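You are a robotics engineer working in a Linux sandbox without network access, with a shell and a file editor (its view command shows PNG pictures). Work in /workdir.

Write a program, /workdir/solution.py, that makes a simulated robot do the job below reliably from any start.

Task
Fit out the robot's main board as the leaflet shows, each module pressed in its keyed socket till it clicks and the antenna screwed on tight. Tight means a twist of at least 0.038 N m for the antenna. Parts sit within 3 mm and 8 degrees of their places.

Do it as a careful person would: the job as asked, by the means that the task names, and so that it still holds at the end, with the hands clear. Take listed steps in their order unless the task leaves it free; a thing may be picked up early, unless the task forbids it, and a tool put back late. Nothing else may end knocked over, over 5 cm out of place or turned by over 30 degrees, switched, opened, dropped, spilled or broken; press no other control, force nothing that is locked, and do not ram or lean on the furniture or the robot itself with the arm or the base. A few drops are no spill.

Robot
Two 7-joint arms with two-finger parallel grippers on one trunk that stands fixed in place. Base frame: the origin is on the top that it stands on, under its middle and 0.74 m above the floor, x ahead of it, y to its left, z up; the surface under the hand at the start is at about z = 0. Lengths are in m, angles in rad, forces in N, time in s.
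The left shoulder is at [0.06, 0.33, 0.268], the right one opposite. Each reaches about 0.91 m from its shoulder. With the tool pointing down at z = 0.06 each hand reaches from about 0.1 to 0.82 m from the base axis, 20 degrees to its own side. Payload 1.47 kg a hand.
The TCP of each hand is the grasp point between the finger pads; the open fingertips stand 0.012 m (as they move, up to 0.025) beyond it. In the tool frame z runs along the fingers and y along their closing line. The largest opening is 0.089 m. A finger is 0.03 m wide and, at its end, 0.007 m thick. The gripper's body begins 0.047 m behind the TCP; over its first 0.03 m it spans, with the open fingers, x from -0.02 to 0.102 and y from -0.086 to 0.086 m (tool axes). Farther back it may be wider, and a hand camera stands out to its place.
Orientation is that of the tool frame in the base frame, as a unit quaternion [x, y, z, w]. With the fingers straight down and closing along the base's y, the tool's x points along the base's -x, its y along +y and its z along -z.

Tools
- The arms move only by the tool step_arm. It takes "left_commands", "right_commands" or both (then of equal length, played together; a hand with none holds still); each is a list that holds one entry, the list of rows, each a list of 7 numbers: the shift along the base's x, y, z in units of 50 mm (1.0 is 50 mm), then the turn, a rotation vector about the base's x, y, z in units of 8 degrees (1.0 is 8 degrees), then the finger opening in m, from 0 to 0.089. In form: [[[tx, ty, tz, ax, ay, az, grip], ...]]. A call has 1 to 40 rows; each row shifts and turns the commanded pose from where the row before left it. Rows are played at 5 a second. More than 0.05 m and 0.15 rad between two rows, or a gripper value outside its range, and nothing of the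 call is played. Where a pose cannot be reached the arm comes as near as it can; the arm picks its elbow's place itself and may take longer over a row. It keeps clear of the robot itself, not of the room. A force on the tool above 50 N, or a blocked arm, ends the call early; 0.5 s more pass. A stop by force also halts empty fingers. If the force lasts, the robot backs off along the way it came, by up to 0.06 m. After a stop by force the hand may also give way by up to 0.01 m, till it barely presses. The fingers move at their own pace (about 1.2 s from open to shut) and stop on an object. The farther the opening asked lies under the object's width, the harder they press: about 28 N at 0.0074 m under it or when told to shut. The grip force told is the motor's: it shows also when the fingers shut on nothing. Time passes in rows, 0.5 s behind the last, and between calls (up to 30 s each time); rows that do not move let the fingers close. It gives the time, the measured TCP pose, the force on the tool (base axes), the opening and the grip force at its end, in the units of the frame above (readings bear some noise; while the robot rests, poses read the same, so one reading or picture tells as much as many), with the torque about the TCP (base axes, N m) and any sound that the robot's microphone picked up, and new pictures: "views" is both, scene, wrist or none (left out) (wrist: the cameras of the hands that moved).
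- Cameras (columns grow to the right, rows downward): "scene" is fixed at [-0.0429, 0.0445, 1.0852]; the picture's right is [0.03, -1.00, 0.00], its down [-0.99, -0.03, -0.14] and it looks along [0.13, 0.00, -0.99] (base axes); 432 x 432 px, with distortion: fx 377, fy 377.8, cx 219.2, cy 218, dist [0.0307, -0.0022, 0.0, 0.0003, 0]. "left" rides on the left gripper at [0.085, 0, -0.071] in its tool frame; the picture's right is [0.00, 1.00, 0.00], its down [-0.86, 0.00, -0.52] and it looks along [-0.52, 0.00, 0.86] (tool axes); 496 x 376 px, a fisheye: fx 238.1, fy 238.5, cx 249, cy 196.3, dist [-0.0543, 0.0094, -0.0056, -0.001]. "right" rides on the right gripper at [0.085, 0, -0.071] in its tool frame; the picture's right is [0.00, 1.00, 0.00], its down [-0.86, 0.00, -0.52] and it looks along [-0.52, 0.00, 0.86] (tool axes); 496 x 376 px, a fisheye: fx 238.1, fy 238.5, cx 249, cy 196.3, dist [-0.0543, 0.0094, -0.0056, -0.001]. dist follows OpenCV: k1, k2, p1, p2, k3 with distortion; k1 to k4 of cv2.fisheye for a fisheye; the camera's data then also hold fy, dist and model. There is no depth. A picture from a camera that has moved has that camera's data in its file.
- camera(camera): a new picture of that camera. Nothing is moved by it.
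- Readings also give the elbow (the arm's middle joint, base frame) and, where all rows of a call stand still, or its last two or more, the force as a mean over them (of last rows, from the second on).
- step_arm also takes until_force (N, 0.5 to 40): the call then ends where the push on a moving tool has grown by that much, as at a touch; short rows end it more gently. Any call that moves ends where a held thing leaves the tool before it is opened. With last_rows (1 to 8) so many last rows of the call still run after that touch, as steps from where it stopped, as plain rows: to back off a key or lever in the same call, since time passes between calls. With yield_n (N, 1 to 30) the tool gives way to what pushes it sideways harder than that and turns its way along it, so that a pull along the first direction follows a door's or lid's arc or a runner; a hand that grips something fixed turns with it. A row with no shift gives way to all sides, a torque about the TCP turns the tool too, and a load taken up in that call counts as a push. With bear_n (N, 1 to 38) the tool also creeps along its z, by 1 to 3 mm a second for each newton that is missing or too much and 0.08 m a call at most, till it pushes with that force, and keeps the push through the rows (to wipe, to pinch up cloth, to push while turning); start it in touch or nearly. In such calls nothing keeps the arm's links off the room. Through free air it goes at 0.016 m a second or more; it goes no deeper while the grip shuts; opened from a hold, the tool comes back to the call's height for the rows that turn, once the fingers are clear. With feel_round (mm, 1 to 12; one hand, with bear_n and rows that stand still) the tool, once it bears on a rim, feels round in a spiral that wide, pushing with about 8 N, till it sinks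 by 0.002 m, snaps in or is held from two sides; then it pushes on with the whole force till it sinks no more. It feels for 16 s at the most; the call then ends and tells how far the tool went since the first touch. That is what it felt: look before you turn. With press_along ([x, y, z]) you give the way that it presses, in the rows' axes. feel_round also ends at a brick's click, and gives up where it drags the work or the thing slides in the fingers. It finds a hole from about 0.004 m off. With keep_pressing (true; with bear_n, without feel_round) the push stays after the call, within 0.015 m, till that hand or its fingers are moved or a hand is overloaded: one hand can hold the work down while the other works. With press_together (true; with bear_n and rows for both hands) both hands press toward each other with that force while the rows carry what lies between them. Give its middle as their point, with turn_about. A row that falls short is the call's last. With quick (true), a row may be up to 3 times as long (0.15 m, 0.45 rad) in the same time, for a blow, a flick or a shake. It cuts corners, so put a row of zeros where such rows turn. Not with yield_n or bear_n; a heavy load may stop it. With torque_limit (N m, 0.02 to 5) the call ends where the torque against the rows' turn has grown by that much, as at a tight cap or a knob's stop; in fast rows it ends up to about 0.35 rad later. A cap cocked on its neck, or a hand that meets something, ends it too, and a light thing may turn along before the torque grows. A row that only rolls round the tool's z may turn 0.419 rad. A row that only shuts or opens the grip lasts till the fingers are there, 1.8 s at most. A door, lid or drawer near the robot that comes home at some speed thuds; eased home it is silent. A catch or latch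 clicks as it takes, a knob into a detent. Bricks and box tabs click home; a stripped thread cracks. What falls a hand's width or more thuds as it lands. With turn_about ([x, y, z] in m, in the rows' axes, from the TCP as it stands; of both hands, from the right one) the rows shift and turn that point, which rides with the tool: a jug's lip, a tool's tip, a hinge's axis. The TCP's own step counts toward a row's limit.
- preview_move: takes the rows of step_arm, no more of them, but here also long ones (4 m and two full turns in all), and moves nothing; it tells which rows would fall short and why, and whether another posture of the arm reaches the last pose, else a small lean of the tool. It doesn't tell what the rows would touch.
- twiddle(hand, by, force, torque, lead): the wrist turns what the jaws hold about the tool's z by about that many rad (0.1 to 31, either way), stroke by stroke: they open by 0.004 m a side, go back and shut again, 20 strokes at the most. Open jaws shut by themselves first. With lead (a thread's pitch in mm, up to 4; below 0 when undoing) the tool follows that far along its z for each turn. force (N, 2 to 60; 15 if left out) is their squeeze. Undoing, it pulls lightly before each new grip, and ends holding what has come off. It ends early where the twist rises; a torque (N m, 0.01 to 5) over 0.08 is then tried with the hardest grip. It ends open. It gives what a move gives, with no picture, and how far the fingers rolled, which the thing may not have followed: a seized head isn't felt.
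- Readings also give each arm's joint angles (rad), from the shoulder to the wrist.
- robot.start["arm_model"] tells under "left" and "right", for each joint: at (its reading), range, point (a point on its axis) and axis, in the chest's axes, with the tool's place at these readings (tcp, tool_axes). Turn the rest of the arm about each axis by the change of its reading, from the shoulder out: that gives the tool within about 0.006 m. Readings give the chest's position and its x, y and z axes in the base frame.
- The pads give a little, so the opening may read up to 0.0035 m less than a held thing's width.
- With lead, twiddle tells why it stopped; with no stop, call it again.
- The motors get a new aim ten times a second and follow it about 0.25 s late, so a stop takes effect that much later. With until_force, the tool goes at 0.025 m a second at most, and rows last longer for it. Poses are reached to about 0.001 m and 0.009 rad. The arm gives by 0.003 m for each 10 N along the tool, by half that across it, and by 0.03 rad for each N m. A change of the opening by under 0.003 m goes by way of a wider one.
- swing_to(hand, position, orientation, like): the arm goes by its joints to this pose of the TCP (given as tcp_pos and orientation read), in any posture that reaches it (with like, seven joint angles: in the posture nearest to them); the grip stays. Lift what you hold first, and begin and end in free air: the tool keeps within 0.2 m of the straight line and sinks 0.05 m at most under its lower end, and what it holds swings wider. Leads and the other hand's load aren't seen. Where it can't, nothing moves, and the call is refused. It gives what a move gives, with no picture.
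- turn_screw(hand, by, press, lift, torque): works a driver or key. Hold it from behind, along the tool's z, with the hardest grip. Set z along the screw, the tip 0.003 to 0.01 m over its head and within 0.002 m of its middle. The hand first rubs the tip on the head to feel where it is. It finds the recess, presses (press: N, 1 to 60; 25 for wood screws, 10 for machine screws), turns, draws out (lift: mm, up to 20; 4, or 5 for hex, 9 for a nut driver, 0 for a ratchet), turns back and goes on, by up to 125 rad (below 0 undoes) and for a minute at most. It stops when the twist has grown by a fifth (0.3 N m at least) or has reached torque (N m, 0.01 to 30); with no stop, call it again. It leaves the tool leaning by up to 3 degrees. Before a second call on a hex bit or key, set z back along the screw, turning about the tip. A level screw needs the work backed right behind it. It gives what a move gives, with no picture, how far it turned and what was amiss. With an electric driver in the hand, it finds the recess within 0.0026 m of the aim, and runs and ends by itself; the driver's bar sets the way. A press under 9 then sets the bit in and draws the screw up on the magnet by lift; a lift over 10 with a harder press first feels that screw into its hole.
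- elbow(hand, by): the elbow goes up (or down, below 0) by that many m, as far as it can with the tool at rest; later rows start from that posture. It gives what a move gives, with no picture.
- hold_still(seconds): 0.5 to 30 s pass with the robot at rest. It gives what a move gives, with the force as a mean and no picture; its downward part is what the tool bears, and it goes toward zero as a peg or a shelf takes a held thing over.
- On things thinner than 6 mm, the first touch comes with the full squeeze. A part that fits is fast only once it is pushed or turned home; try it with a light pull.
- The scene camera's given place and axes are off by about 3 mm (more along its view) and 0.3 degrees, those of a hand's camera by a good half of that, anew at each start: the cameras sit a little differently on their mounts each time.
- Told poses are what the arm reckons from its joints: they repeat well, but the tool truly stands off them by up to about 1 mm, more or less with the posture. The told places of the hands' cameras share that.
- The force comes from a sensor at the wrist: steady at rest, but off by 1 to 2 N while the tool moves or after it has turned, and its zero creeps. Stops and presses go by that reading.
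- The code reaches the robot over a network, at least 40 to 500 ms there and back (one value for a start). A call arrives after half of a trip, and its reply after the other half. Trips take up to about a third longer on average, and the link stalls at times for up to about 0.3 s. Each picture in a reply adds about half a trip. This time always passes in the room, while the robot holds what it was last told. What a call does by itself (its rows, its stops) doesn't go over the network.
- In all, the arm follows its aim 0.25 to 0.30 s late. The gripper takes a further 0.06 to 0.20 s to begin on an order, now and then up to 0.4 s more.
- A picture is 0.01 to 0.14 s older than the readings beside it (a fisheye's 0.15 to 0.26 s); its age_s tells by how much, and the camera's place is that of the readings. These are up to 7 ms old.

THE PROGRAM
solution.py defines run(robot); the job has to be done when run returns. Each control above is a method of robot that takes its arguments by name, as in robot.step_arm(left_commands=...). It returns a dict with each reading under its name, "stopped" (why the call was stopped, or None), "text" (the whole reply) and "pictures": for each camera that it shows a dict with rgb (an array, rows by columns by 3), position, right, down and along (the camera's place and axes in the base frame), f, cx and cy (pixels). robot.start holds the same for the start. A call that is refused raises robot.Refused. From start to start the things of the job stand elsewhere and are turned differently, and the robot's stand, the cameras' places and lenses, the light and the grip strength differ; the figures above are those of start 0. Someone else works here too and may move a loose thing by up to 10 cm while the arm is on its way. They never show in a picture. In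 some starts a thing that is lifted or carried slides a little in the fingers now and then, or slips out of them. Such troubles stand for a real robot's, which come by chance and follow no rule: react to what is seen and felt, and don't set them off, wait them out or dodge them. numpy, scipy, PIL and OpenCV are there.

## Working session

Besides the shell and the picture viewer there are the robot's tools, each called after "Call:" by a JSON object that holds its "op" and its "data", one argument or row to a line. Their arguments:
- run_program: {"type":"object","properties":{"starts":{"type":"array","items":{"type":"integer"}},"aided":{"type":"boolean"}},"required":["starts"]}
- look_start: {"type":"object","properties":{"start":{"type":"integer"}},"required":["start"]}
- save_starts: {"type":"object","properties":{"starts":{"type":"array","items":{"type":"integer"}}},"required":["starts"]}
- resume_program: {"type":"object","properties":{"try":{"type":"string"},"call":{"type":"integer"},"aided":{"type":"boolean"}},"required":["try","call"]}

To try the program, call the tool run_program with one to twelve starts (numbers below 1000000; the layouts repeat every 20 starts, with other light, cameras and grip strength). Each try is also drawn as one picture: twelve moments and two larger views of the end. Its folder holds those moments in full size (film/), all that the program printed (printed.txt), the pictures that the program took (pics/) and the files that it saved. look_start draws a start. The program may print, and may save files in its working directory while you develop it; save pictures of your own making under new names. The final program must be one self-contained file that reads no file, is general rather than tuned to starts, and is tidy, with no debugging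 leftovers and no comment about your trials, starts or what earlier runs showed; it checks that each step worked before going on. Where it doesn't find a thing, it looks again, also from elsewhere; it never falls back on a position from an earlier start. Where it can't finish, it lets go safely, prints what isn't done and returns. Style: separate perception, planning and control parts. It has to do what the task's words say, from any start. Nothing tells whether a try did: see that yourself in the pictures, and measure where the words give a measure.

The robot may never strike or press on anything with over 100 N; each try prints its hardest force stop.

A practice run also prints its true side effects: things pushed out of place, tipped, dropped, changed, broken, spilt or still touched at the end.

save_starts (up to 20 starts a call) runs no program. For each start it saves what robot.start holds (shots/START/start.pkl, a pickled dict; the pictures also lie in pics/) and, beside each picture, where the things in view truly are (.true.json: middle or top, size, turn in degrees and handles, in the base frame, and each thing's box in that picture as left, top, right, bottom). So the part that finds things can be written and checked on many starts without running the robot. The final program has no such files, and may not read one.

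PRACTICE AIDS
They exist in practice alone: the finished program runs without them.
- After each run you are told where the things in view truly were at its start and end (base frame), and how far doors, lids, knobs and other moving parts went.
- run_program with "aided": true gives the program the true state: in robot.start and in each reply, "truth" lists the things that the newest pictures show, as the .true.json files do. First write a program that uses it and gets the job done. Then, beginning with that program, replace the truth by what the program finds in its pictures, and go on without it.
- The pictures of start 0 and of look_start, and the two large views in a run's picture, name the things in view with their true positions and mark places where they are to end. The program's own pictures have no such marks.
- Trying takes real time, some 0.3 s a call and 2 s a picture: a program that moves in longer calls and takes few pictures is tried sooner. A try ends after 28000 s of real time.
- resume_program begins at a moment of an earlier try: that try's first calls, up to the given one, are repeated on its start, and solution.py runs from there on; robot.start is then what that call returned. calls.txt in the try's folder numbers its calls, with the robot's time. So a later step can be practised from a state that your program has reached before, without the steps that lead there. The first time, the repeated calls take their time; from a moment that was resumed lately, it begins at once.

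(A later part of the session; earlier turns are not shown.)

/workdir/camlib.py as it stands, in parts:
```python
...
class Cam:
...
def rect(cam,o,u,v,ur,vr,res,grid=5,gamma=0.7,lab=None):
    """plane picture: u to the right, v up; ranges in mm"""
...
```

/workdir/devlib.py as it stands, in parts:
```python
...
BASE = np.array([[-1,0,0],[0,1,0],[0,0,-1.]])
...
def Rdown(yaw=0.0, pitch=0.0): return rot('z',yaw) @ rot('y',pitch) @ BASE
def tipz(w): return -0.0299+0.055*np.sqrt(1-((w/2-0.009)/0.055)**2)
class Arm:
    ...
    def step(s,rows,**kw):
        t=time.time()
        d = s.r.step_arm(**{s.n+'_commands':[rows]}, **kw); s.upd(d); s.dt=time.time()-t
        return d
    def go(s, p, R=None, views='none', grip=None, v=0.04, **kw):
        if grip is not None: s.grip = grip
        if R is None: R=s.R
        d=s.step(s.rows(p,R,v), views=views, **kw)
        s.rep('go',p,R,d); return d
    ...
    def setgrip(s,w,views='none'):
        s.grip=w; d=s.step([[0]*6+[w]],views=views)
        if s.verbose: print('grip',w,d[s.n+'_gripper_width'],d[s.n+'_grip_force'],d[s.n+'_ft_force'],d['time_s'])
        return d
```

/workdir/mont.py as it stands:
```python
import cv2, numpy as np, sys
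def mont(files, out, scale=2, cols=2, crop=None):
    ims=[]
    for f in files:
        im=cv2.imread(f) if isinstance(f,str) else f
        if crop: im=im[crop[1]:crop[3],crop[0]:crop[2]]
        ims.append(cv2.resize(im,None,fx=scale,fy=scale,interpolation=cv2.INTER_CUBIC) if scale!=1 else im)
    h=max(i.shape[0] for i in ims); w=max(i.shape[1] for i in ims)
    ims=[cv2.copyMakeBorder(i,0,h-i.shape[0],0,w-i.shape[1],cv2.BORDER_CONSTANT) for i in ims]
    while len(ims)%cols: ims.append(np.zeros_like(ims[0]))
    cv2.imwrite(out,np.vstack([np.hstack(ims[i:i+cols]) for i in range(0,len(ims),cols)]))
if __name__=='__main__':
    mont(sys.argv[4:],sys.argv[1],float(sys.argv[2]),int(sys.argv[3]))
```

View /workdir/v/a.png

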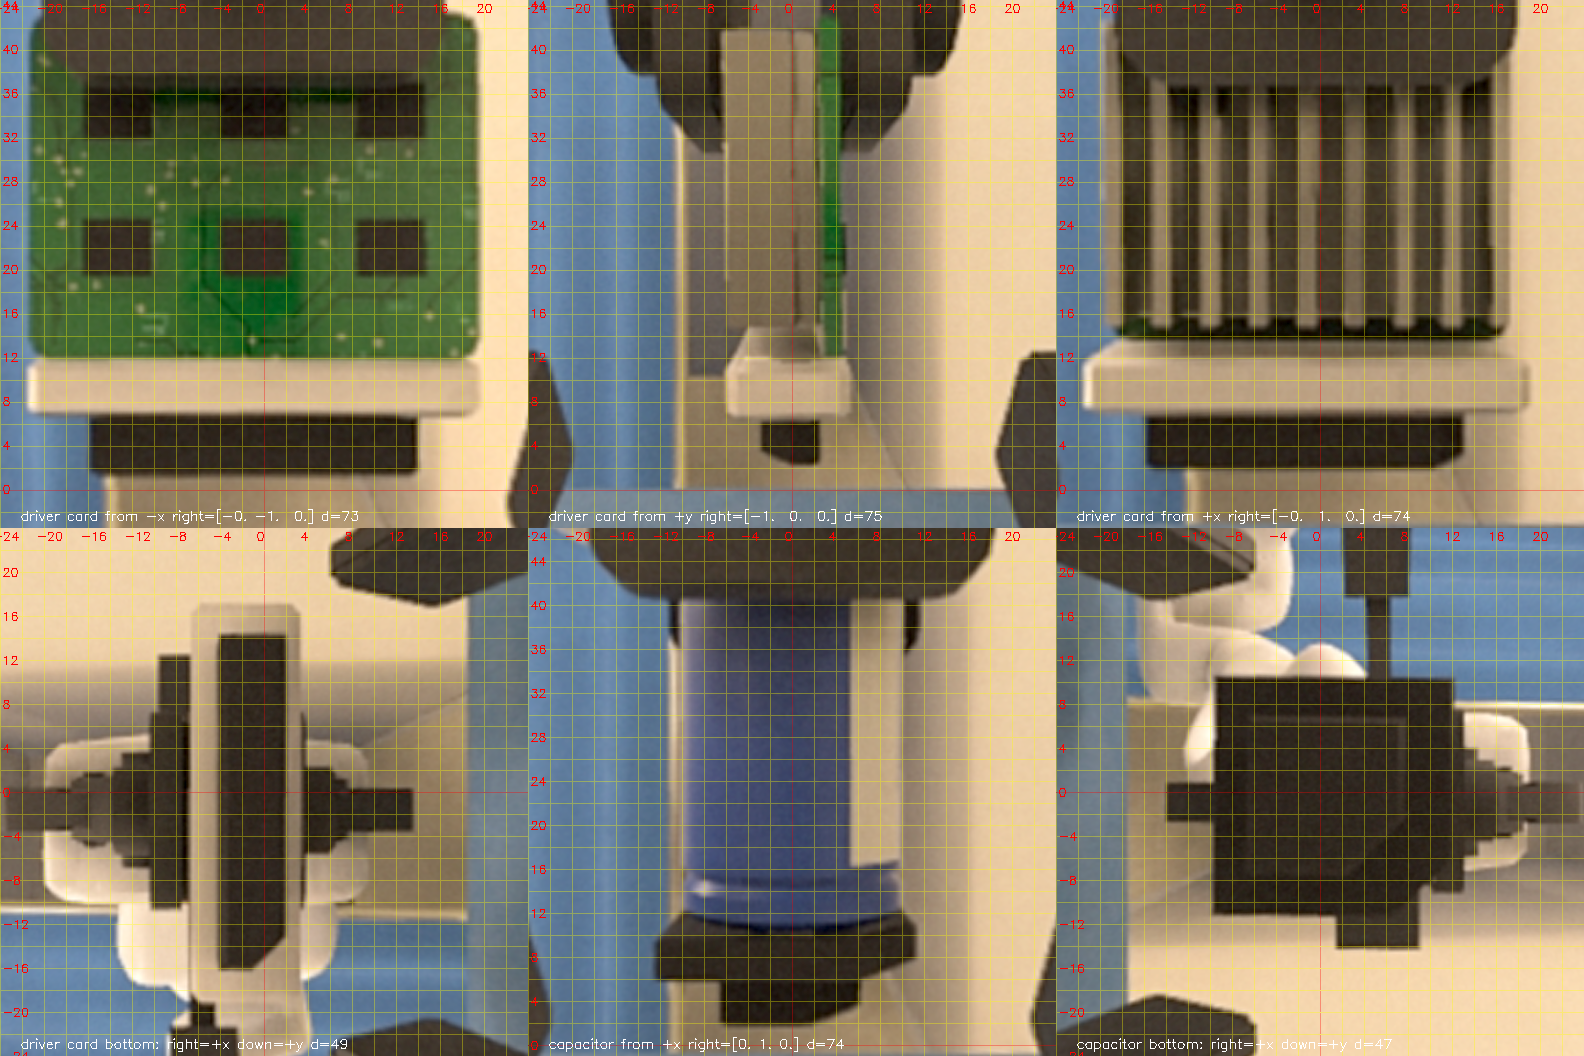

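View /workdir/v/b.png

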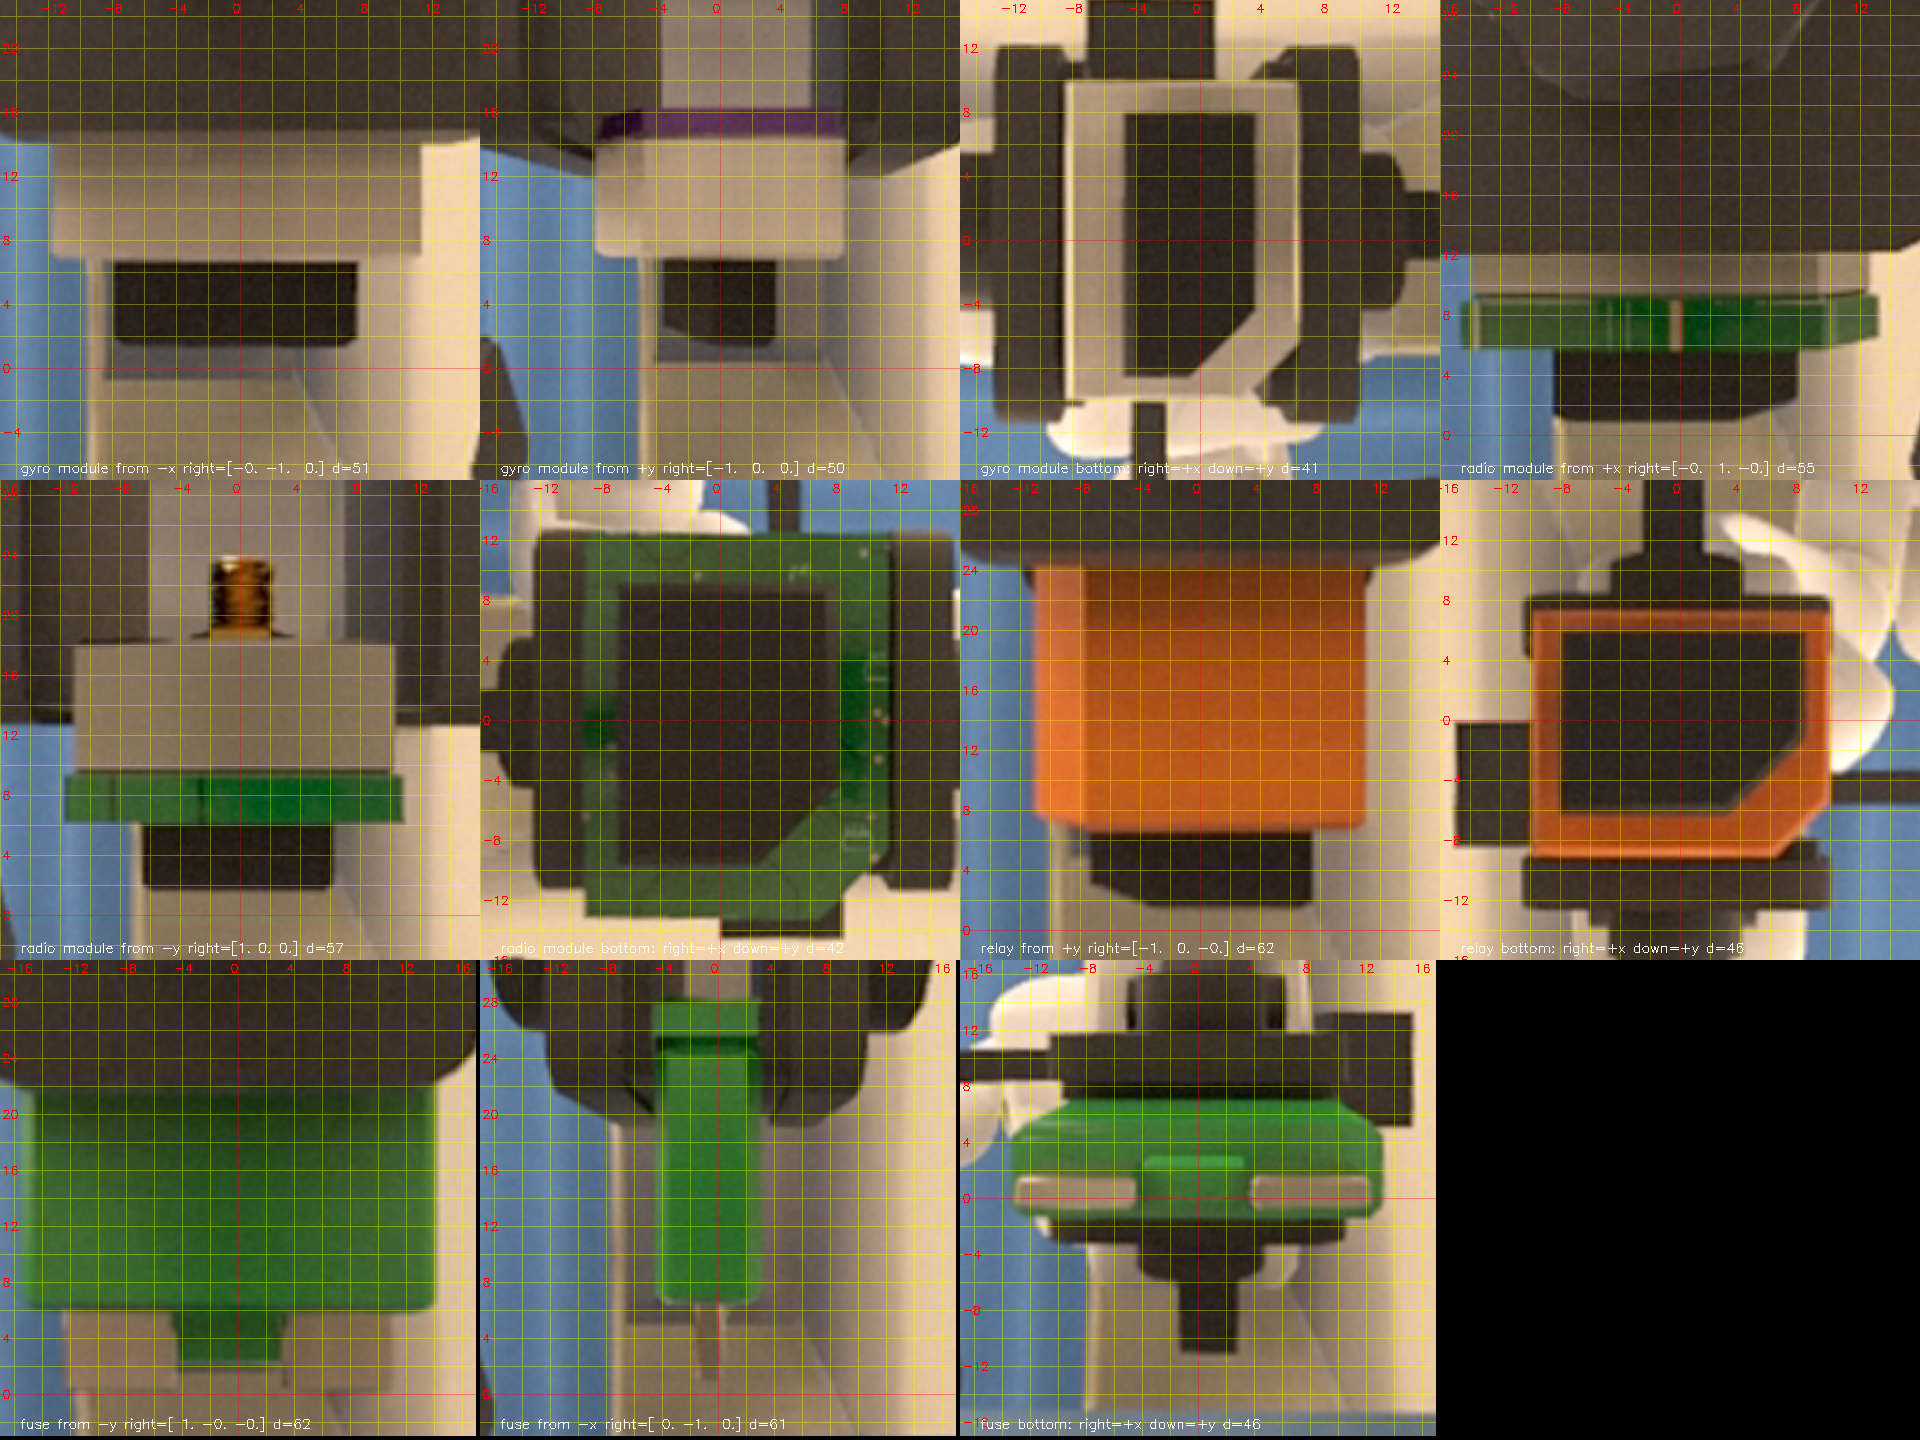

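```bash
cd /workdir && python3 -c "
import pickle,numpy as np,cv2
from camlib import *; from mont import mont
log=pickle.load(open('runs/003_start0/log.pkl','rb'))
cams=[Cam(l[2]['pictures']['left']) for l in log]
d=pickle.load(open('shots/0/start.pkl','rb')); cams+=[Cam(d['pictures']['right'])]
def white(c,z):
    im=rect(c,[0.28,0,z],[0,-1,0],[1,0,0],(-80,80),(-80,80),2,grid=0).astype(np.float32)
    return im.min(2)
for z in np.arange(0.016,0.036,0.002):
    a=white(cams[5],z); out=[]
    for j in (2,3,4,6,7):
        b=white(cams[j],z); out.append(np.corrcoef(a.ravel(),b.ravel())[0,1])
    print(round(z,3),np.round(out,3))
cv2.imwrite('v/a.png',rect(cams[4],[0.28,0,0.028],[0,-1,0],[1,0,0],(-100,100),(-100,100),6,grid=5))
"
```

```text
0.016 [-0.013 -0.065  0.67   0.248  0.191]
0.018 [ 0.018 -0.061  0.71   0.264  0.181]
0.02 [ 0.057 -0.094  0.751  0.284  0.166]
0.022 [ 0.104 -0.142  0.789  0.323  0.157]
0.024 [ 0.156 -0.148  0.821  0.383  0.171]
0.026 [ 0.207 -0.083  0.849  0.471  0.225]
0.028 [0.246 0.023 0.871 0.57  0.32 ]
0.03 [0.264 0.138 0.883 0.663 0.44 ]
0.032 [0.254 0.19  0.886 0.734 0.55 ]
0.034 [0.213 0.084 0.877 0.723 0.612]
```

View /workdir/v/a.png

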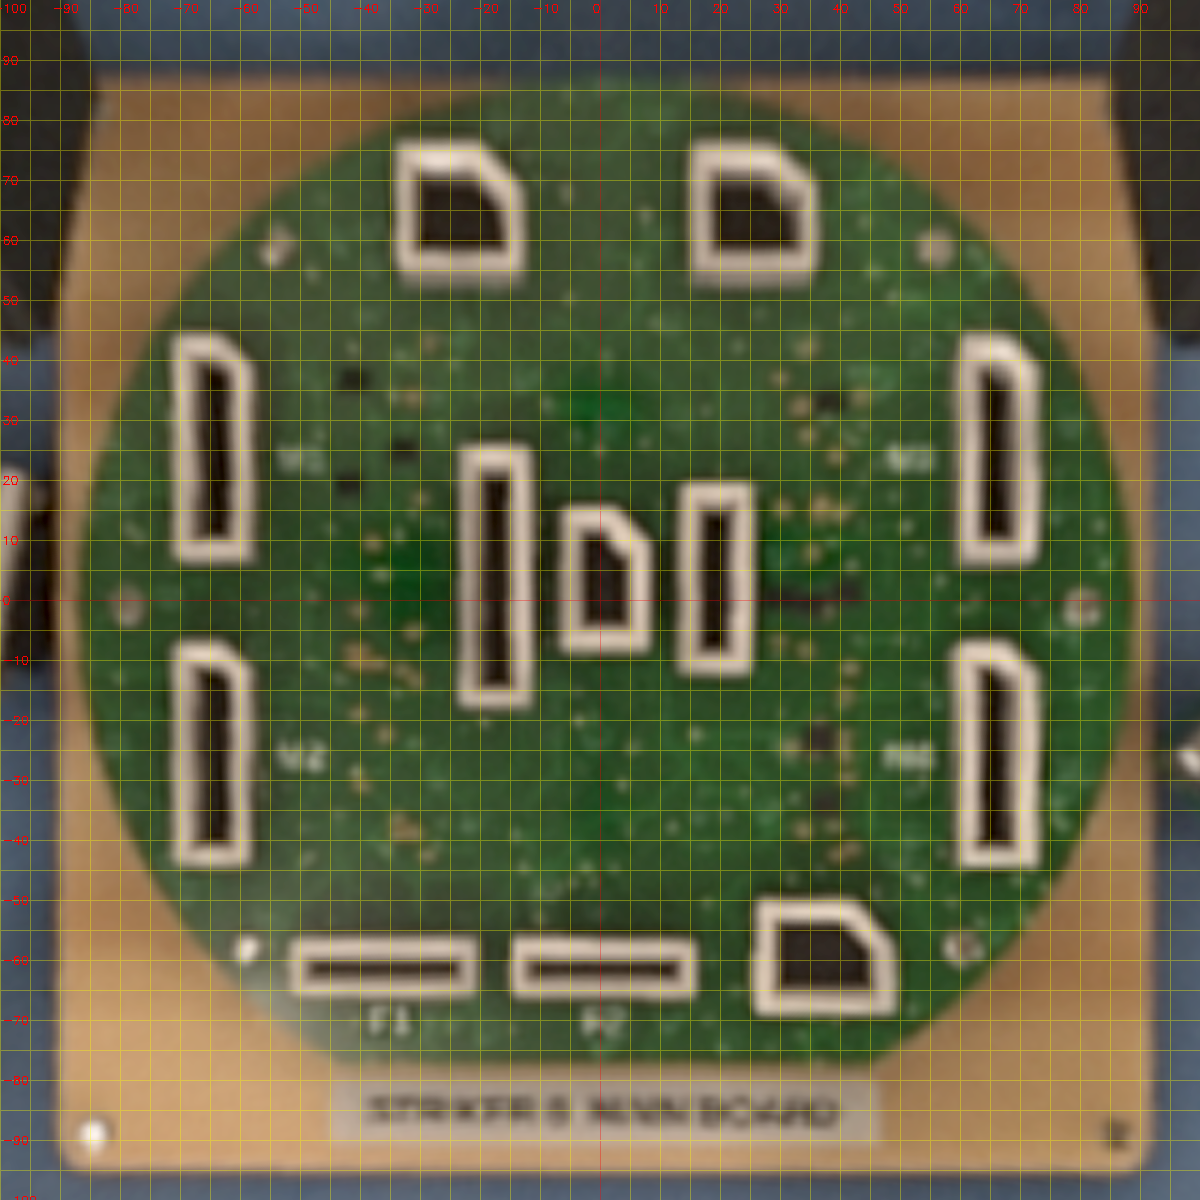

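```bash
cd /workdir && cat >> devlib.py <<'EOF'
def yaw_of(R):
    y=np.degrees(np.arctan2(-R[0,1],R[1,1])); return (y+30)%360-30
def goyaw(a,p,yaw,**kw):
    """vertical tool, turning the way that keeps joint 7 in range"""
    y0=yaw_of(a.R); n=int(abs(yaw-y0)//150)+1; p0=a.p.copy()
    for i in range(1,n+1):
        d=a.go(p0+(np.array(p)-p0)*i/n,Rdown(y0+(yaw-y0)*i/n),v=0.05,**(kw if i==n else {}))
    return d
def extra(d):
    keys=('time_s','_tcp_pos','_orientation','_ft_force','_mean force','_torque','_gripper_width','_grip_force','_joint angles','_elbow','chest ','joints allow')
    return [l for l in d['text'].split('\n') if not any(k in l.split(':')[0] for k in keys)]
def say(tag,a,d):
    print('  ',tag,'t',d['time_s'],np.round(a.p*1000,1),'F',d.get(a.n+'_mean force',d[a.n+'_ft_force']),'w',d[a.n+'_gripper_width'],d['stopped'] or '',extra(d) or '')
EOF
cat > solution.py <<'EOF'
import sys; sys.path.insert(0,'/workdir')
from devlib import *
def run(robot):
    L, Rr = Arm(robot,'left'), Arm(robot,'right'); L.verbose=Rr.verbose=False
    log=[]; truth=robot.start['truth']; B=np.array([0.33,0.05,0])
    def keep(tag,a,d): log.append((tag,a.p,a.R,d[a.n+'_gripper_width'],d['pictures'][a.n])); pickle.dump(log,open('log.pkl','wb'))
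    goyaw(L,[0.25,0.6,0.3],0); a=Rr
    for yaw in (0,90,180,270):
        for h,pitch in ((0.11,15),(0.07,0)):
            R=Rdown(yaw,pitch); goyaw(a,B+[0,0,0.12],yaw); keep('board',a,a.go(B+[0,0,h]+R[:,0]*[1,1,0]*-0.03,R,views='wrist'))
    def probe(tag,p):
        a.go([p[0],p[1],0.08],grip=0); a.setgrip(0); a.go([p[0],p[1],p[2]+0.0245+0.006])
        d=a.step([[0,0,-0.02,0,0,0,0]]*14,until_force=2); print(tag,'tip z %.1f'%(a.p[2]*1000-24.5),d['right_ft_force'],d['stopped']); a.go([p[0],p[1],0.08])
    goyaw(a,B+[0,0,0.12],0)
    probe('rim',B+[0.004,-0.018,0.032]); probe('pcb',B+[-0.03,0,0.026]); probe('plate',B+[-0.075,-0.085,0.004]); probe('foam',B+[0,-0.2,0.014]); probe('table',[0.2,-0.2,0])
    def pick(name,near,axis,depth):
        t=min([t for t in truth if t['name']==name],key=lambda t:np.hypot(t['centre'][0]-near[0],t['centre'][1]-near[1]))
        c=np.array(t['centre']); w=t['size'][axis]; yaw=(t['yaw']+(90 if axis==0 else 0)+10)%180-10
        zt=t['foot_top_z'][1]-depth+tipz(w); a.grip=min(0.089,w+0.012)
        goyaw(a,[c[0],c[1],0.13],yaw); a.go([c[0],c[1],0.13],Rdown(yaw))
        keep(name+' pre',a,a.go([c[0],c[1],zt],Rdown(yaw),views='wrist')); say(name,a,a.setgrip(0.0))
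        off=a.p[2]-t['foot_top_z'][0]
        keep(name+' held',a,a.go([c[0],c[1],0.13],Rdown(yaw),views='wrist'))
        return (yaw-t['yaw']-90+10)%360-10, off, w
    def insert(name,near,axis,depth,X,Y,rim=0.032,dx=0):
        yaw,off,w=pick(name,near,axis,depth)
        p=B+[Y+dx,-X,0]; R=Rdown(yaw)
        goyaw(a,p+[0,0,0.13],yaw); a.go(p+[0,0,rim+off+0.012],R); keep(name+' hover',a,a.go(p+[0,0,rim+off+0.003],R,views='wrist'))
        print('   expect rim at tcp z %.1f'%((rim+off)*1000))
        say('touch',a,a.step([[0,0,-0.02,0,0,0,0]]*12,until_force=3))
        say('feel',a,a.step([[0]*7]*3,bear_n=15,feel_round=3))
        say('press',a,a.step([[0]*7]*6,bear_n=30))
        say('open',a,a.setgrip(w+0.008))
        keep(name+' done',a,a.go(p+[0,0,0.13],R,views='wrist'))
        print([t for t in a.last['truth'] if t['name']==name and np.hypot(*(np.array(t['centre'])-p)[:2])<0.03])
    insert('gyro module',(0.39,-0.08),0,0.007,0,0.004)
    insert('processor board',(0.5,-0.23),0,0.013,0,0.004)
    insert('relay',(0.25,-0.1),1,0.012,0.036,-0.058,dx=0.0015)
    insert('capacitor',(0.164,-0.107),0,0.02,0.024,0.064)
    insert('radio module',(0.48,-0.03),0,0.016,0,0.004,rim=0.052)
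EOF
```

```text
(no output)
```

Call:
{"op": "run_program", "data": {
  "starts": [9],
  "aided": true
}}

```text
start 9: the program ran to its end; ended at 208 s after 112 calls; force stops 0; side effects: none; picture: runs/007_start9/film.png
truly, at the start (base frame, m): gyro module middle [0.393, -0.079, 0.008], turned 95.0 degrees; processor board middle [0.504, -0.228, 0.013], turned 95.0 degrees; fuse middle [0.091, 0.189, 0.014], turned -119.0 degrees; fuse middle [0.461, 0.206, 0.014], turned -135.0 degrees; relay middle [0.253, -0.098, 0.018], turned -95.0 degrees; capacitor middle [0.164, -0.107, 0.023], turned -83.0 degrees; capacitor middle [0.183, 0.034, 0.023], turned -39.0 degrees; driver card middle [0.523, 0.341, 0.021], turned 15.0 degrees; driver card middle [0.467, 0.098, 0.021], turned -172.0 degrees; driver card middle [0.195, 0.126, 0.021], turned 102.0 degrees; driver card middle [0.129, 0.139, 0.021], turned 35.0 degrees; radio module middle [0.479, -0.026, 0.013], turned -85.0 degrees; antenna middle [0.302, -0.249, 0.038], turned -90.0 degrees; leaflet middle [0.636, 0.063, 0.133], turned -98.0 degrees
truly, at the end (base frame, m): gyro module middle [0.365, -0.013, 0.04], turned -176.0 degrees; processor board middle [0.408, -0.087, 0.015], turned 138.0 degrees; fuse middle [0.091, 0.189, 0.014], turned -119.0 degrees; fuse middle [0.461, 0.206, 0.014], turned -135.0 degrees; relay middle [0.272, 0.014, 0.041], turned -90.0 degrees; capacitor middle [0.394, 0.026, 0.05], turned -90.0 degrees; capacitor middle [0.183, 0.034, 0.023], turned -39.0 degrees; driver card middle [0.523, 0.341, 0.021], turned 15.0 degrees; driver card middle [0.467, 0.098, 0.021], turned -172.0 degrees; driver card middle [0.195, 0.126, 0.021],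 turned 102.0 degrees; driver card middle [0.129, 0.139, 0.021], turned 35.0 degrees; radio module middle [0.34, 0.056, 0.046], turned -90.0 degrees; antenna middle [0.302, -0.249, 0.038], turned -90.0 degrees; leaflet middle [0.636, 0.063, 0.133], turned -98.0 degrees
g as the tool got"]
   feel t 144.4 [271.8  13.6  67.4] F [0.03, -0.09, 8.23] w 0.018 stopped in row 3 (right hand): it sank and bears again, or is held from two sides; the commanded pose is now the measured one ['the right tool went since the first touch: [-0.0022, -0.0003, -0.0049]', 'heard: snap', 'stopped in row 3 (right hand): it sank and bears again, or is held from two sides; the commanded pose is now the measured one']
   press t 146.2 [271.8  14.5  64. ] F [-2.33, -6.56, 22.2] w 0.018  
   open t 147.9 [271.8  14.4  64.1] F [0.05, -0.28, 0.19] w 0.0259  
[{'name': 'relay', 'centre': [0.272, 0.014, 0.041], 'size': [0.022, 0.018, 0.028], 'yaw': -90.0, 'tilt': 0, 'foot_top_z': [0.027, 0.055]}]
   capacitor t 155.5 [ 162.9 -107.8   50.9] F [-0.46, -3.01, 3.23] w 0.0228  
   expect rim at tcp z 82.9
   touch t 163.9 [393.8  25.9  82.4] F [-0.9, -0.3, 0.5] w 0.0228 stopped in row 7 (right hand): the force on the tool changed by as much as was asked; the commanded pose now lies on the row's line, as far along as the tool got ["stopped in row 7 (right hand): the force on the tool changed by as much as was asked; the commanded pose now lies on the row's line, as far along as the tool got"]
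   feel t 167.6 [392.9  25.2  77.4] F [-1.95, -2.14, 7.34] w 0.0228 stopped in row 3 (right hand): it sank and bears again, or is held from two sides; the commanded pose is now the measured one ['the right tool went since the first touch: [-0.0011, -0.0006, -0.0049]', 'heard: snap', 'stopped in row 3 (right hand): it sank and bears again, or is held from two sides; the commanded pose is now the measured one']
   press t 169.4 [393.8  25.1  69.9] F [-3.05, -7.76, 20.06] w 0.0228  
   open t 170.9 [393.7  25.   69.8] F [-0.09, -0.11, 0.16] w 0.0317  
[{'name': 'capacitor', 'centre': [0.394, 0.026, 0.05], 'size': [0.024, 0.024, 0.046], 'yaw': -90.0, 'tilt': 0, 'foot_top_z': [0.027, 0.073]}]
   radio module t 177.3 [479.1 -25.7  35.9] F [-0.02, 0.35, -0.08] w 0.0221  
   expect rim at tcp z 87.9
   touch t 184.8 [333.3  49.9  79.1] F [-0.2, 0.0, -0.1] w 0.0221  
   feel t 202.6 [339.3  53.9  68.4] F [0.35, -0.08, 7.47] w 0.0221  ['the right tool went since the first touch: [0.0055, 0.0036, 0.0]']
   press t 204.4 [339.5  54.7  65.3] F [-2.0, -4.05, 24.65] w 0.0221  
   open t 206.7 [339.7  54.7  65.4] F [-0.11, 0.01, 0.15] w 0.03  
[{'name': 'radio module', 'centre': [0.34, 0.056, 0.046], 'size': [0.022, 0.028, 0.026], 'yaw': -90.0, 'tilt': 0, 'foot_top_z': [0.033, 0.059]}]
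```

```bash
cd /workdir; head -28 runs/007_start9/printed.txt | sed 's/; the commanded pose[^]]*//g' | cut -c1-260; python3 -c "
import cv2,glob,pickle,numpy as np
from mont import mont
log=pickle.load(open('runs/007_start9/log.pkl','rb'))
gam=lambda im:(255*(im/255.)**0.8).astype(np.uint8)
mont([gam(cv2.rotate(l[4]['rgb'][:,:,::-1].copy(),cv2.ROTATE_180)) for l in log if l[0]!='board'][:16],'v/a.png',1.6,8,crop=(175,60,325,260))
"
```

```text
rim tip z 32.2 [-0.1, -0.3, 0.5] stopped in row 8 (right hand): the force on the tool changed by as much as was asked
pcb tip z 25.7 [-0.1, 0.0, 0.3] stopped in row 8 (right hand): the force on the tool changed by as much as was asked
plate tip z 7.6 [-0.1, -0.2, 0.5] stopped in row 4 (right hand): the force on the tool changed by as much as was asked
foam tip z 10.0 [-0.2, 0.1, 0.5] stopped in row 12 (right hand): the force on the tool changed by as much as was asked
table tip z 55.4 [0.1, -0.1, 0.1] None
   gyro module t 67.8 [393.4 -80.   34.4] F [-0.18, -0.28, 2.76] w 0.0161  
   expect rim at tcp z 66.4
   touch t 78.9 [363.2 -11.4 118.7] F [-0.3, 0.0, 0.1] w 0.0161  
   feel t 91.5 [363.7 -11.8 112.6] F [-0.2, 0.04, 0.02] w 0.0161  ['right hand out of reach, approached as far as the arm can: row 2, 3 (row 2: joint 7 at its end (1 is at the shoulder); short by 0.0 m and 0.0 rad)']
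   press t 92.3 [363.4 -12.1 112.5] F [-0.3, 0.0, -0.1] w 0.0161  ['right hand out of reach, approached as far as the arm can: row 1 (row 1: joint 7 at its end (1 is at the shoulder); short by 0.0 m and 0.0 rad)']
   open t 93.5 [363.4 -12.1 112.5] F [-0.17, 0.02, -0.05] w 0.024  
[]
   processor board t 102.1 [ 503.8 -227.6   36.2] F [-0.59, -3.11, 3.5] w 0.0461  
   expect rim at tcp z 68.2
   touch t 112.0 [ 431.7 -111.3  117.7] F [-0.2, -0.2, -0.3] w 0.0461  
   feel t 124.7 [ 431.2 -112.2  110.1] F [-0.24, -0.24, -0.17] w 0.0461  ['right hand out of reach, approached as far as the arm can: row 2, 3 (row 2: joint 7 at its end (1 is at the shoulder); short by 0.0 m and 0.0 rad)']
   press t 125.5 [ 431.2 -112.2  110.1] F [-0.4, -0.1, -0.1] w 0.0461  ['right hand out of reach, approached as far as the arm can: row 1 (row 1: joint 7 at its end (1 is at the shoulder); short by 0.0 m and 0.0 rad)']
   open t 126.7 [ 431.2 -112.2  110.1] F [-0.35, -0.07, -0.13] w 0.0535  
[]
   relay t 132.6 [253.1 -97.9  44.3] F [-0.29, 0.01, -0.25] w 0.018  
   expect rim at tcp z 72.3
   touch t 138.7 [273.7  14.   72.7] F [0.1, 0.1, 0.3] w 0.018 stopped in row 5 (right hand): the force on the tool changed by as much as was asked]
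   feel t 144.4 [271.8  13.6  67.4] F [0.03, -0.09, 8.23] w 0.018 stopped in row 3 (right hand): it sank and bears again, or is held from two sides]', 'heard: snap', 'stopped in row 3 (right hand): it sank and bears again, or is held from two sides]
   press t 146.2 [271.8  14.5  64. ] F [-2.33, -6.56, 22.2] w 0.018  
   open t 147.9 [271.8  14.4  64.1] F [0.05, -0.28, 0.19] w 0.0259  
[{'name': 'relay', 'centre': [0.272, 0.014, 0.041], 'size': [0.022, 0.018, 0.028], 'yaw': -90.0, 'tilt': 0, 'foot_top_z': [0.027, 0.055]}]
   capacitor t 155.5 [ 162.9 -107.8   50.9] F [-0.46, -3.01, 3.23] w 0.0228  
   expect rim at tcp z 82.9
```

View /workdir/v/a.png

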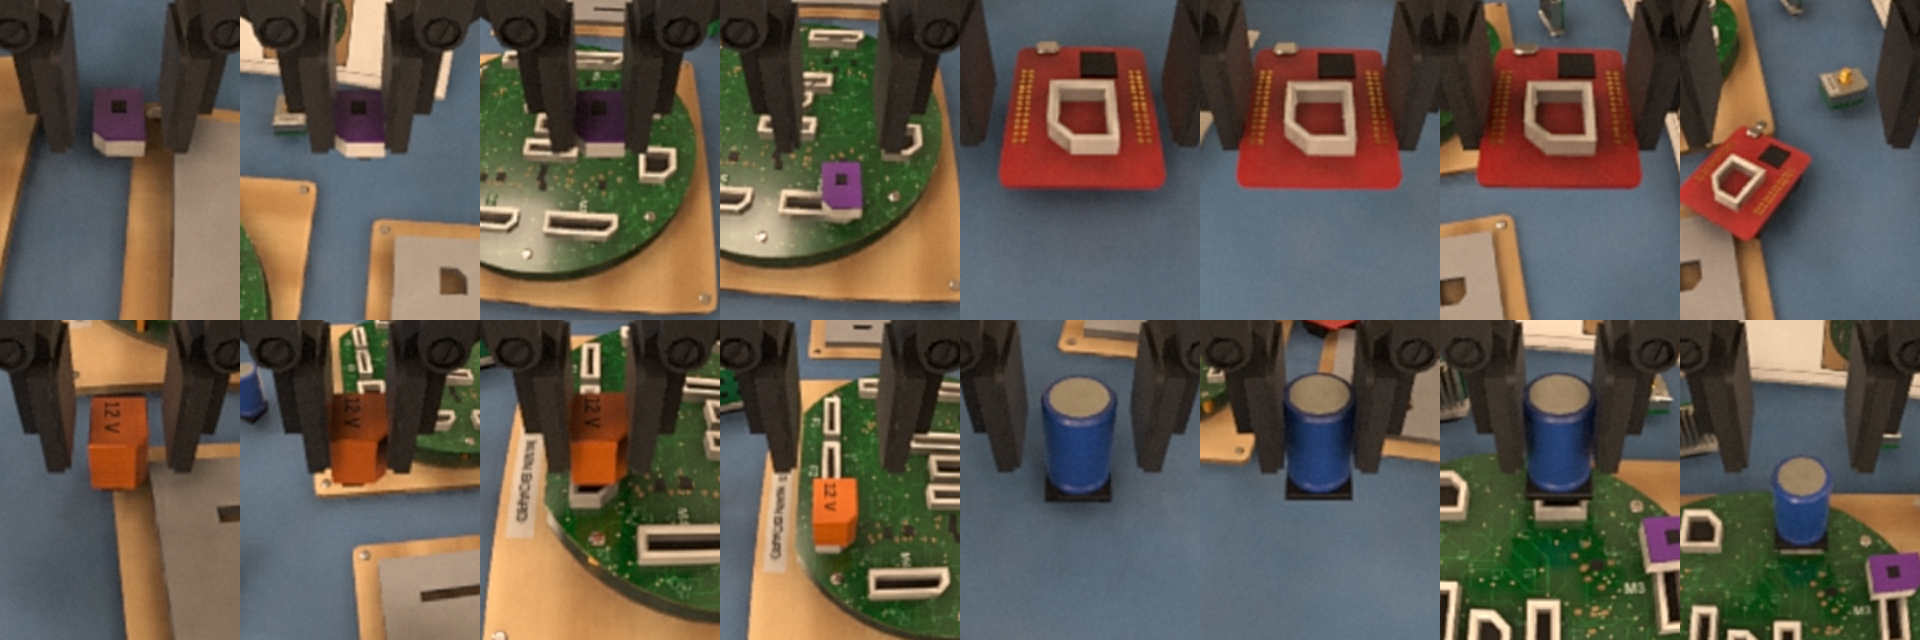

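```bash
cd /workdir
cat > devlib2.py <<'EOF'
import numpy as np, pickle, time
from scipy.spatial.transform import Rotation as Rot
from devlib import rot, Rdown, tipz, BASE, extra
def exp(v): return Rot.from_rotvec(v).as_matrix()
def logr(R): return Rot.from_matrix(R).as_rotvec()
def split(R):
    z=R[:,2]; ax=np.cross([0,0,-1.],z); s=np.linalg.norm(ax)
    t=ax/s*np.arctan2(s,-z[2]) if s>1e-9 else np.zeros(3)
    V=exp(-t)@R
    return np.degrees(np.arctan2(-V[0,1],V[1,1])),t
class Arm:
    LOG=[]
    def __init__(s, robot, name):
        s.r, s.n = robot, name; s.side=1 if name=='left' else -1
        s.upd(robot.start); s.grip = 0.089
    def upd(s, d):
        s.p = np.array(d[s.n+'_tcp_pos']); s.R = Rot.from_quat(d[s.n+'_orientation']).as_matrix(); s.q=np.array(d[s.n+'_joint angles']); s.last = d
    def az(s,p): return np.degrees(np.arctan2(p[1]-s.side*0.33,p[0]-0.06))
    def step(s,rows,**kw):
        t=time.time(); q0=s.q; p0,R0=s.p,s.R; t0=s.last['time_s']
        d = s.r.step_arm(**{s.n+'_commands':[[list(map(float,r)) for r in rows]]}, **kw); s.upd(d)
        Arm.LOG.append(dict(arm=s.n,q0=q0,p0=p0,R0=R0,rows=rows,q1=s.q,p1=s.p,R1=s.R,real=time.time()-t,t=d['time_s'],kw=kw,text=extra(d)))
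        return d
    def go(s,p,R=None,v=0.045,grip=None,**kw):
        if grip is not None: s.grip=grip
        p=np.array(p,float); R=s.R if R is None else R
        y0,t0=split(s.R); y1,t1=split(R)
        mid=s.az(s.p)+s.side*180 - s.side*0
        y0=s.az(s.p)+s.side*np.degrees(s.q[6]+np.pi)+((y0-(s.az(s.p)+s.side*np.degrees(s.q[6]+np.pi))+180)%360-180)
        c=s.az(p)+s.side*175; y1=c+(y1-c+180)%360-180
        if abs((y1-y0+180)%360-180)<8: y1=y0+(y1-y0+180)%360-180
        n=int(max(1,np.ceil(np.linalg.norm(p-s.p)/v),np.ceil((abs(np.radians(y1-y0))+np.linalg.norm(t1-t0))/0.14)))
        Rs=[exp(t0+(t1-t0)*i/n)@Rdown(y0+(y1-y0)*i/n) for i in range(n+1)]
        rows=[list((p-s.p)/n/0.05)+list(logr(Rs[i+1]@Rs[i].T)/np.radians(8))+[s.grip] for i in range(n)]
        while len(rows)>40: s.step(rows[:40]); rows=rows[40:]
        d=s.step(rows,**kw)
        if (np.linalg.norm(s.p-p)>0.003 and 'until_force' not in kw) or extra(d): print('  go?',s.n,np.round(p,3),np.round(s.p,3),s.q,[e[:150] for e in extra(d)])
        return d
    def setgrip(s,w,**kw):
        s.grip=w; return s.step([[0]*6+[w]],**kw)
    def say(s,tag,d):
        print('  ',tag,'t',d['time_s'],np.round(s.p*1000,1),'F',d.get(s.n+'_mean force',d[s.n+'_ft_force']),'T',d[s.n+'_torque'],'w',d[s.n+'_gripper_width'],[e.split('; the commanded')[0].replace('stopped in ','').replace('the force on the tool changed by as much as was asked','force') for e in extra(d)] or '')
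EOF
cat > solution.py <<'EOF'
import sys; sys.path.insert(0,'/workdir')
from devlib2 import *
def run(robot):
    L, Rr = Arm(robot,'left'), Arm(robot,'right')
    log=[]; truth=robot.start['truth']; B=np.array([0.33,0.05,0]); T0=time.time()
    def keep(tag,a,d): log.append((tag,a.p,a.R,d[a.n+'_gripper_width'],d['pictures'][a.n])); pickle.dump(log,open('log.pkl','wb')); pickle.dump((Arm.LOG,robot.start['arm_model']),open('moves.pkl','wb'))
    L.go([0.3,0.55,0.3],Rdown(90)); a=Rr
    for yaw in (0,-90,-180,-270):
        for h,pitch in ((0.11,15),(0.075,0)):
            R=Rdown(yaw,pitch); keep('board',a,a.go(B+[0,0,h]+R[:,0]*[1,1,0]*-0.02,R,views='wrist'))
    def pick(name,near,axis,depth,flip=0):
        t=min([t for t in truth if t['name']==name],key=lambda t:np.hypot(t['centre'][0]-near[0],t['centre'][1]-near[1]))
        c=np.array(t['centre']); w=t['size'][axis]; yaw=t['yaw']+(90 if axis==0 else 0)
        if abs((yaw-a.az(c)+180)%360-180)<40: yaw+=180
        zt=t['foot_top_z'][1]-depth+tipz(w); a.grip=min(0.089,w+0.012)
        a.go([c[0],c[1],0.13],Rdown(yaw))
        keep(name+' pre',a,a.go([c[0],c[1],zt],Rdown(yaw),views='wrist')); a.say(name,a.setgrip(0.0))
        off=a.p[2]-t['foot_top_z'][0]
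        keep(name+' held',a,a.go([c[0],c[1],0.13],Rdown(yaw),views='wrist'))
        return yaw-t['yaw']-90, off, w
    def insert(name,near,axis,depth,X,Y,rim=0.033,dx=0):
        yaw,off,w=pick(name,near,axis,depth)
        p=B+[Y+dx,-X,0]; R=Rdown(yaw)
        a.go(p+[0,0,0.13],R); a.go(p+[0,0,rim+off+0.012],R); keep(name+' hover',a,a.go(p+[0,0,rim+off+0.003],R,views='wrist'))
        print('   expect rim at tcp z %.1f'%((rim+off)*1000))
        a.say('touch',a.step([[0,0,-0.02,0,0,0,0]]*12,until_force=3))
        a.say('feel',a.step([[0]*7]*3,bear_n=15,feel_round=3))
        a.say('open',a.setgrip(w+0.008))
        keep(name+' done',a,a.go(p+[0,0,0.13],R,views='wrist'))
        print([(t['centre'],t['yaw'],t['tilt'],t['foot_top_z']) for t in a.last['truth'] if t['name']==name and np.hypot(*(np.array(t['centre'])-p)[:2])<0.03])
    insert('gyro module',(0.39,-0.08),0,0.007,0,0.004)
    insert('processor board',(0.5,-0.23),0,0.013,0,0.004)
    insert('radio module',(0.48,-0.03),0,0.016,0,0.004,rim=0.053)
    Rr.go([0.3,-0.55,0.3],Rdown(-90)); a=L
    insert('fuse',(0.46,0.2),1,0.014,-0.036,-0.060)
    insert('driver card',(0.467,0.098),0,0.02,-0.064,0.025)
    L.go([0.3,0.55,0.3],Rdown(90)); a=Rr
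    yaw,off,w=pick('antenna',(0.3,-0.25),0,0.025)
    p=B+[0.004,0,0]; R=Rdown(-90)
    a.go(p+[0,0,0.16],R); keep('antenna hover',a,a.go(p+[0,0,0.073+off+0.004],R,views='wrist'))
    print('off',off,'real',time.time()-T0)
    pickle.dump((Arm.LOG,robot.start['arm_model']),open('moves.pkl','wb'))
EOF
```

```text
(no output)
```

Call:
{"op": "run_program", "data": {
  "starts": [9],
  "aided": true
}}

```text
start 9: the program ran to its end; ended at 181 s after 72 calls; force stops 0; side effects: mod antenna is still touched; picture: runs/008_start9/film.png
truly, at the start (base frame, m): gyro module middle [0.393, -0.079, 0.008], turned 95.0 degrees; processor board middle [0.504, -0.228, 0.013], turned 95.0 degrees; fuse middle [0.091, 0.189, 0.014], turned -119.0 degrees; fuse middle [0.461, 0.206, 0.014], turned -135.0 degrees; relay middle [0.253, -0.098, 0.018], turned -95.0 degrees; capacitor middle [0.164, -0.107, 0.023], turned -83.0 degrees; capacitor middle [0.183, 0.034, 0.023], turned -39.0 degrees; driver card middle [0.523, 0.341, 0.021], turned 15.0 degrees; driver card middle [0.467, 0.098, 0.021], turned -172.0 degrees; driver card middle [0.195, 0.126, 0.021], turned 102.0 degrees; driver card middle [0.129, 0.139, 0.021], turned 35.0 degrees; radio module middle [0.479, -0.026, 0.013], turned -85.0 degrees; antenna middle [0.302, -0.249, 0.038], turned -90.0 degrees; leaflet middle [0.636, 0.063, 0.133], turned -98.0 degrees
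truly, at the end (base frame, m): processor board middle [0.334, 0.05, 0.04], turned -90.0 degrees; fuse middle [0.091, 0.189, 0.014], turned -119.0 degrees; fuse middle [0.27, 0.087, 0.041], turned -90.0 degrees; relay middle [0.253, -0.098, 0.018], turned -95.0 degrees; capacitor middle [0.164, -0.107, 0.023], turned -83.0 degrees; capacitor middle [0.183, 0.034, 0.023], turned -39.0 degrees; driver card middle [0.523, 0.341, 0.021], turned 15.0 degrees; driver card middle [0.354, 0.113, 0.05], turned -89.0 degrees; driver card middle [0.195, 0.126, 0.021], turned 102.0 degrees; driver card middle [0.129, 0.139, 0.021], turned 35.0 degrees; radio module middle [0.335, 0.057, 0.066], turned -91.0 degrees; antenna middle [0.335, 0.05, 0.106], turned 0.0 degrees; leaflet middle [0.636, 0.063, 0.133], turned -98.0 degrees
0.1, -0.4, 0.4] T [-0.01, 0.0, 0.0] w 0.0461 ['row 6 (right hand): force']
   feel t 67.8 [332.7  49.6  62.1] F [-2.12, -2.18, 8.56] T [0.0, -0.01, -0.01] w 0.0461 ['the right tool went since the first touch: [-0.001, -0.0012, -0.0051]', 'heard: snap', 'row 3 (right hand): it sank and bears again, or is held from two sides']
   open t 69.0 [332.7  49.6  62. ] F [-0.11, 0.12, 0.06] T [-0.04, -0.02, -0.01] w 0.0535 
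[([0.334, 0.05, 0.04], -90.0, 0, [0.027, 0.053])]
   radio module t 77.9 [478.7 -25.9  34.7] F [-0.83, -4.36, 4.89] T [0.61, -0.06, -0.01] w 0.0221 
   expect rim at tcp z 87.7
   touch t 84.4 [333.6  50.7  87.1] F [-0.1, -0.2, 0.6] T [0.0, 0.0, 0.0] w 0.0221 ['row 7 (right hand): force']
   feel t 101.6 [334.1  56.8  87. ] F [0.09, -0.88, 7.78] T [0.02, 0.13, 0.0] w 0.0221 ['the right tool went since the first touch: [0.0004, 0.0058, 0.0001]']
   open t 103.6 [334.1  56.8  87.1] F [0.03, 0.03, 0.17] T [-0.02, 0.0, 0.0] w 0.03 
  go? right [0.334 0.05  0.13 ] [0.335 0.048 0.127] [ 2.089  0.33  -1.194  2.183  0.401  0.876  0.634] []
[([0.335, 0.058, 0.066], -91.0, 0, [0.053, 0.079])]
   fuse t 115.3 [459.8 207.1  38.1] F [0.54, -1.93, -1.79] T [0.33, -0.05, 0.05] w 0.0084 
   expect rim at tcp z 71.1
   touch t 123.8 [270.6  85.6  70. ] F [0.2, -0.7, -0.6] T [0.02, 0.01, -0.01] w 0.0084 ['row 7 (left hand): force']
   feel t 134.3 [271.1  86.4  64.9] F [-0.58, -1.11, 7.65] T [0.08, 0.01, 0.0] w 0.0084 ['the left tool went since the first touch: [0.0006, 0.001, -0.0039]', 'heard: snap', 'row 3 (left hand): it sank and bears again, or is held from two sides']
   open t 135.9 [271.2  86.4  64.9] F [0.18, -0.21, -0.04] T [0.05, 0.04, 0.0] w 0.0163 
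[([0.27, 0.087, 0.041], -90.0, 2, [0.027, 0.055])]
   driver card t 143.5 [467.4  98.9  46.7] F [0.13, 0.12, 0.58] T [-0.05, 0.0, -0.01] w 0.0108 
   expect rim at tcp z 79.7
   touch t 156.1 [355.1 114.4  79.2] F [0.5, -0.1, -0.7] T [-0.01, -0.04, -0.01] w 0.0108 ['row 6 (left hand): force']
   feel t 163.7 [353.  112.8  75.6] F [-1.13, 1.55, 7.66] T [-0.04, 0.04, -0.01] w 0.0108 ['the left tool went since the first touch: [-0.0025, -0.0014, -0.0022]', 'row 3 (left hand): it sank and bears again, or is held from two sides']
   open t 165.3 [353.  112.8  75.6] F [-0.07, 0.33, 0.02] T [-0.06, -0.04, -0.01] w 0.0187 
[([0.354, 0.113, 0.05], -89.0, 3, [0.028, 0.072])]
   antenna t 176.0 [ 302.1 -248.9   66.5] F [-0.02, 0.13, -0.02] T [-0.02, -0.01, 0.0] w 0.0091 
off 0.05550000000000001 real 180.3046498298645
```

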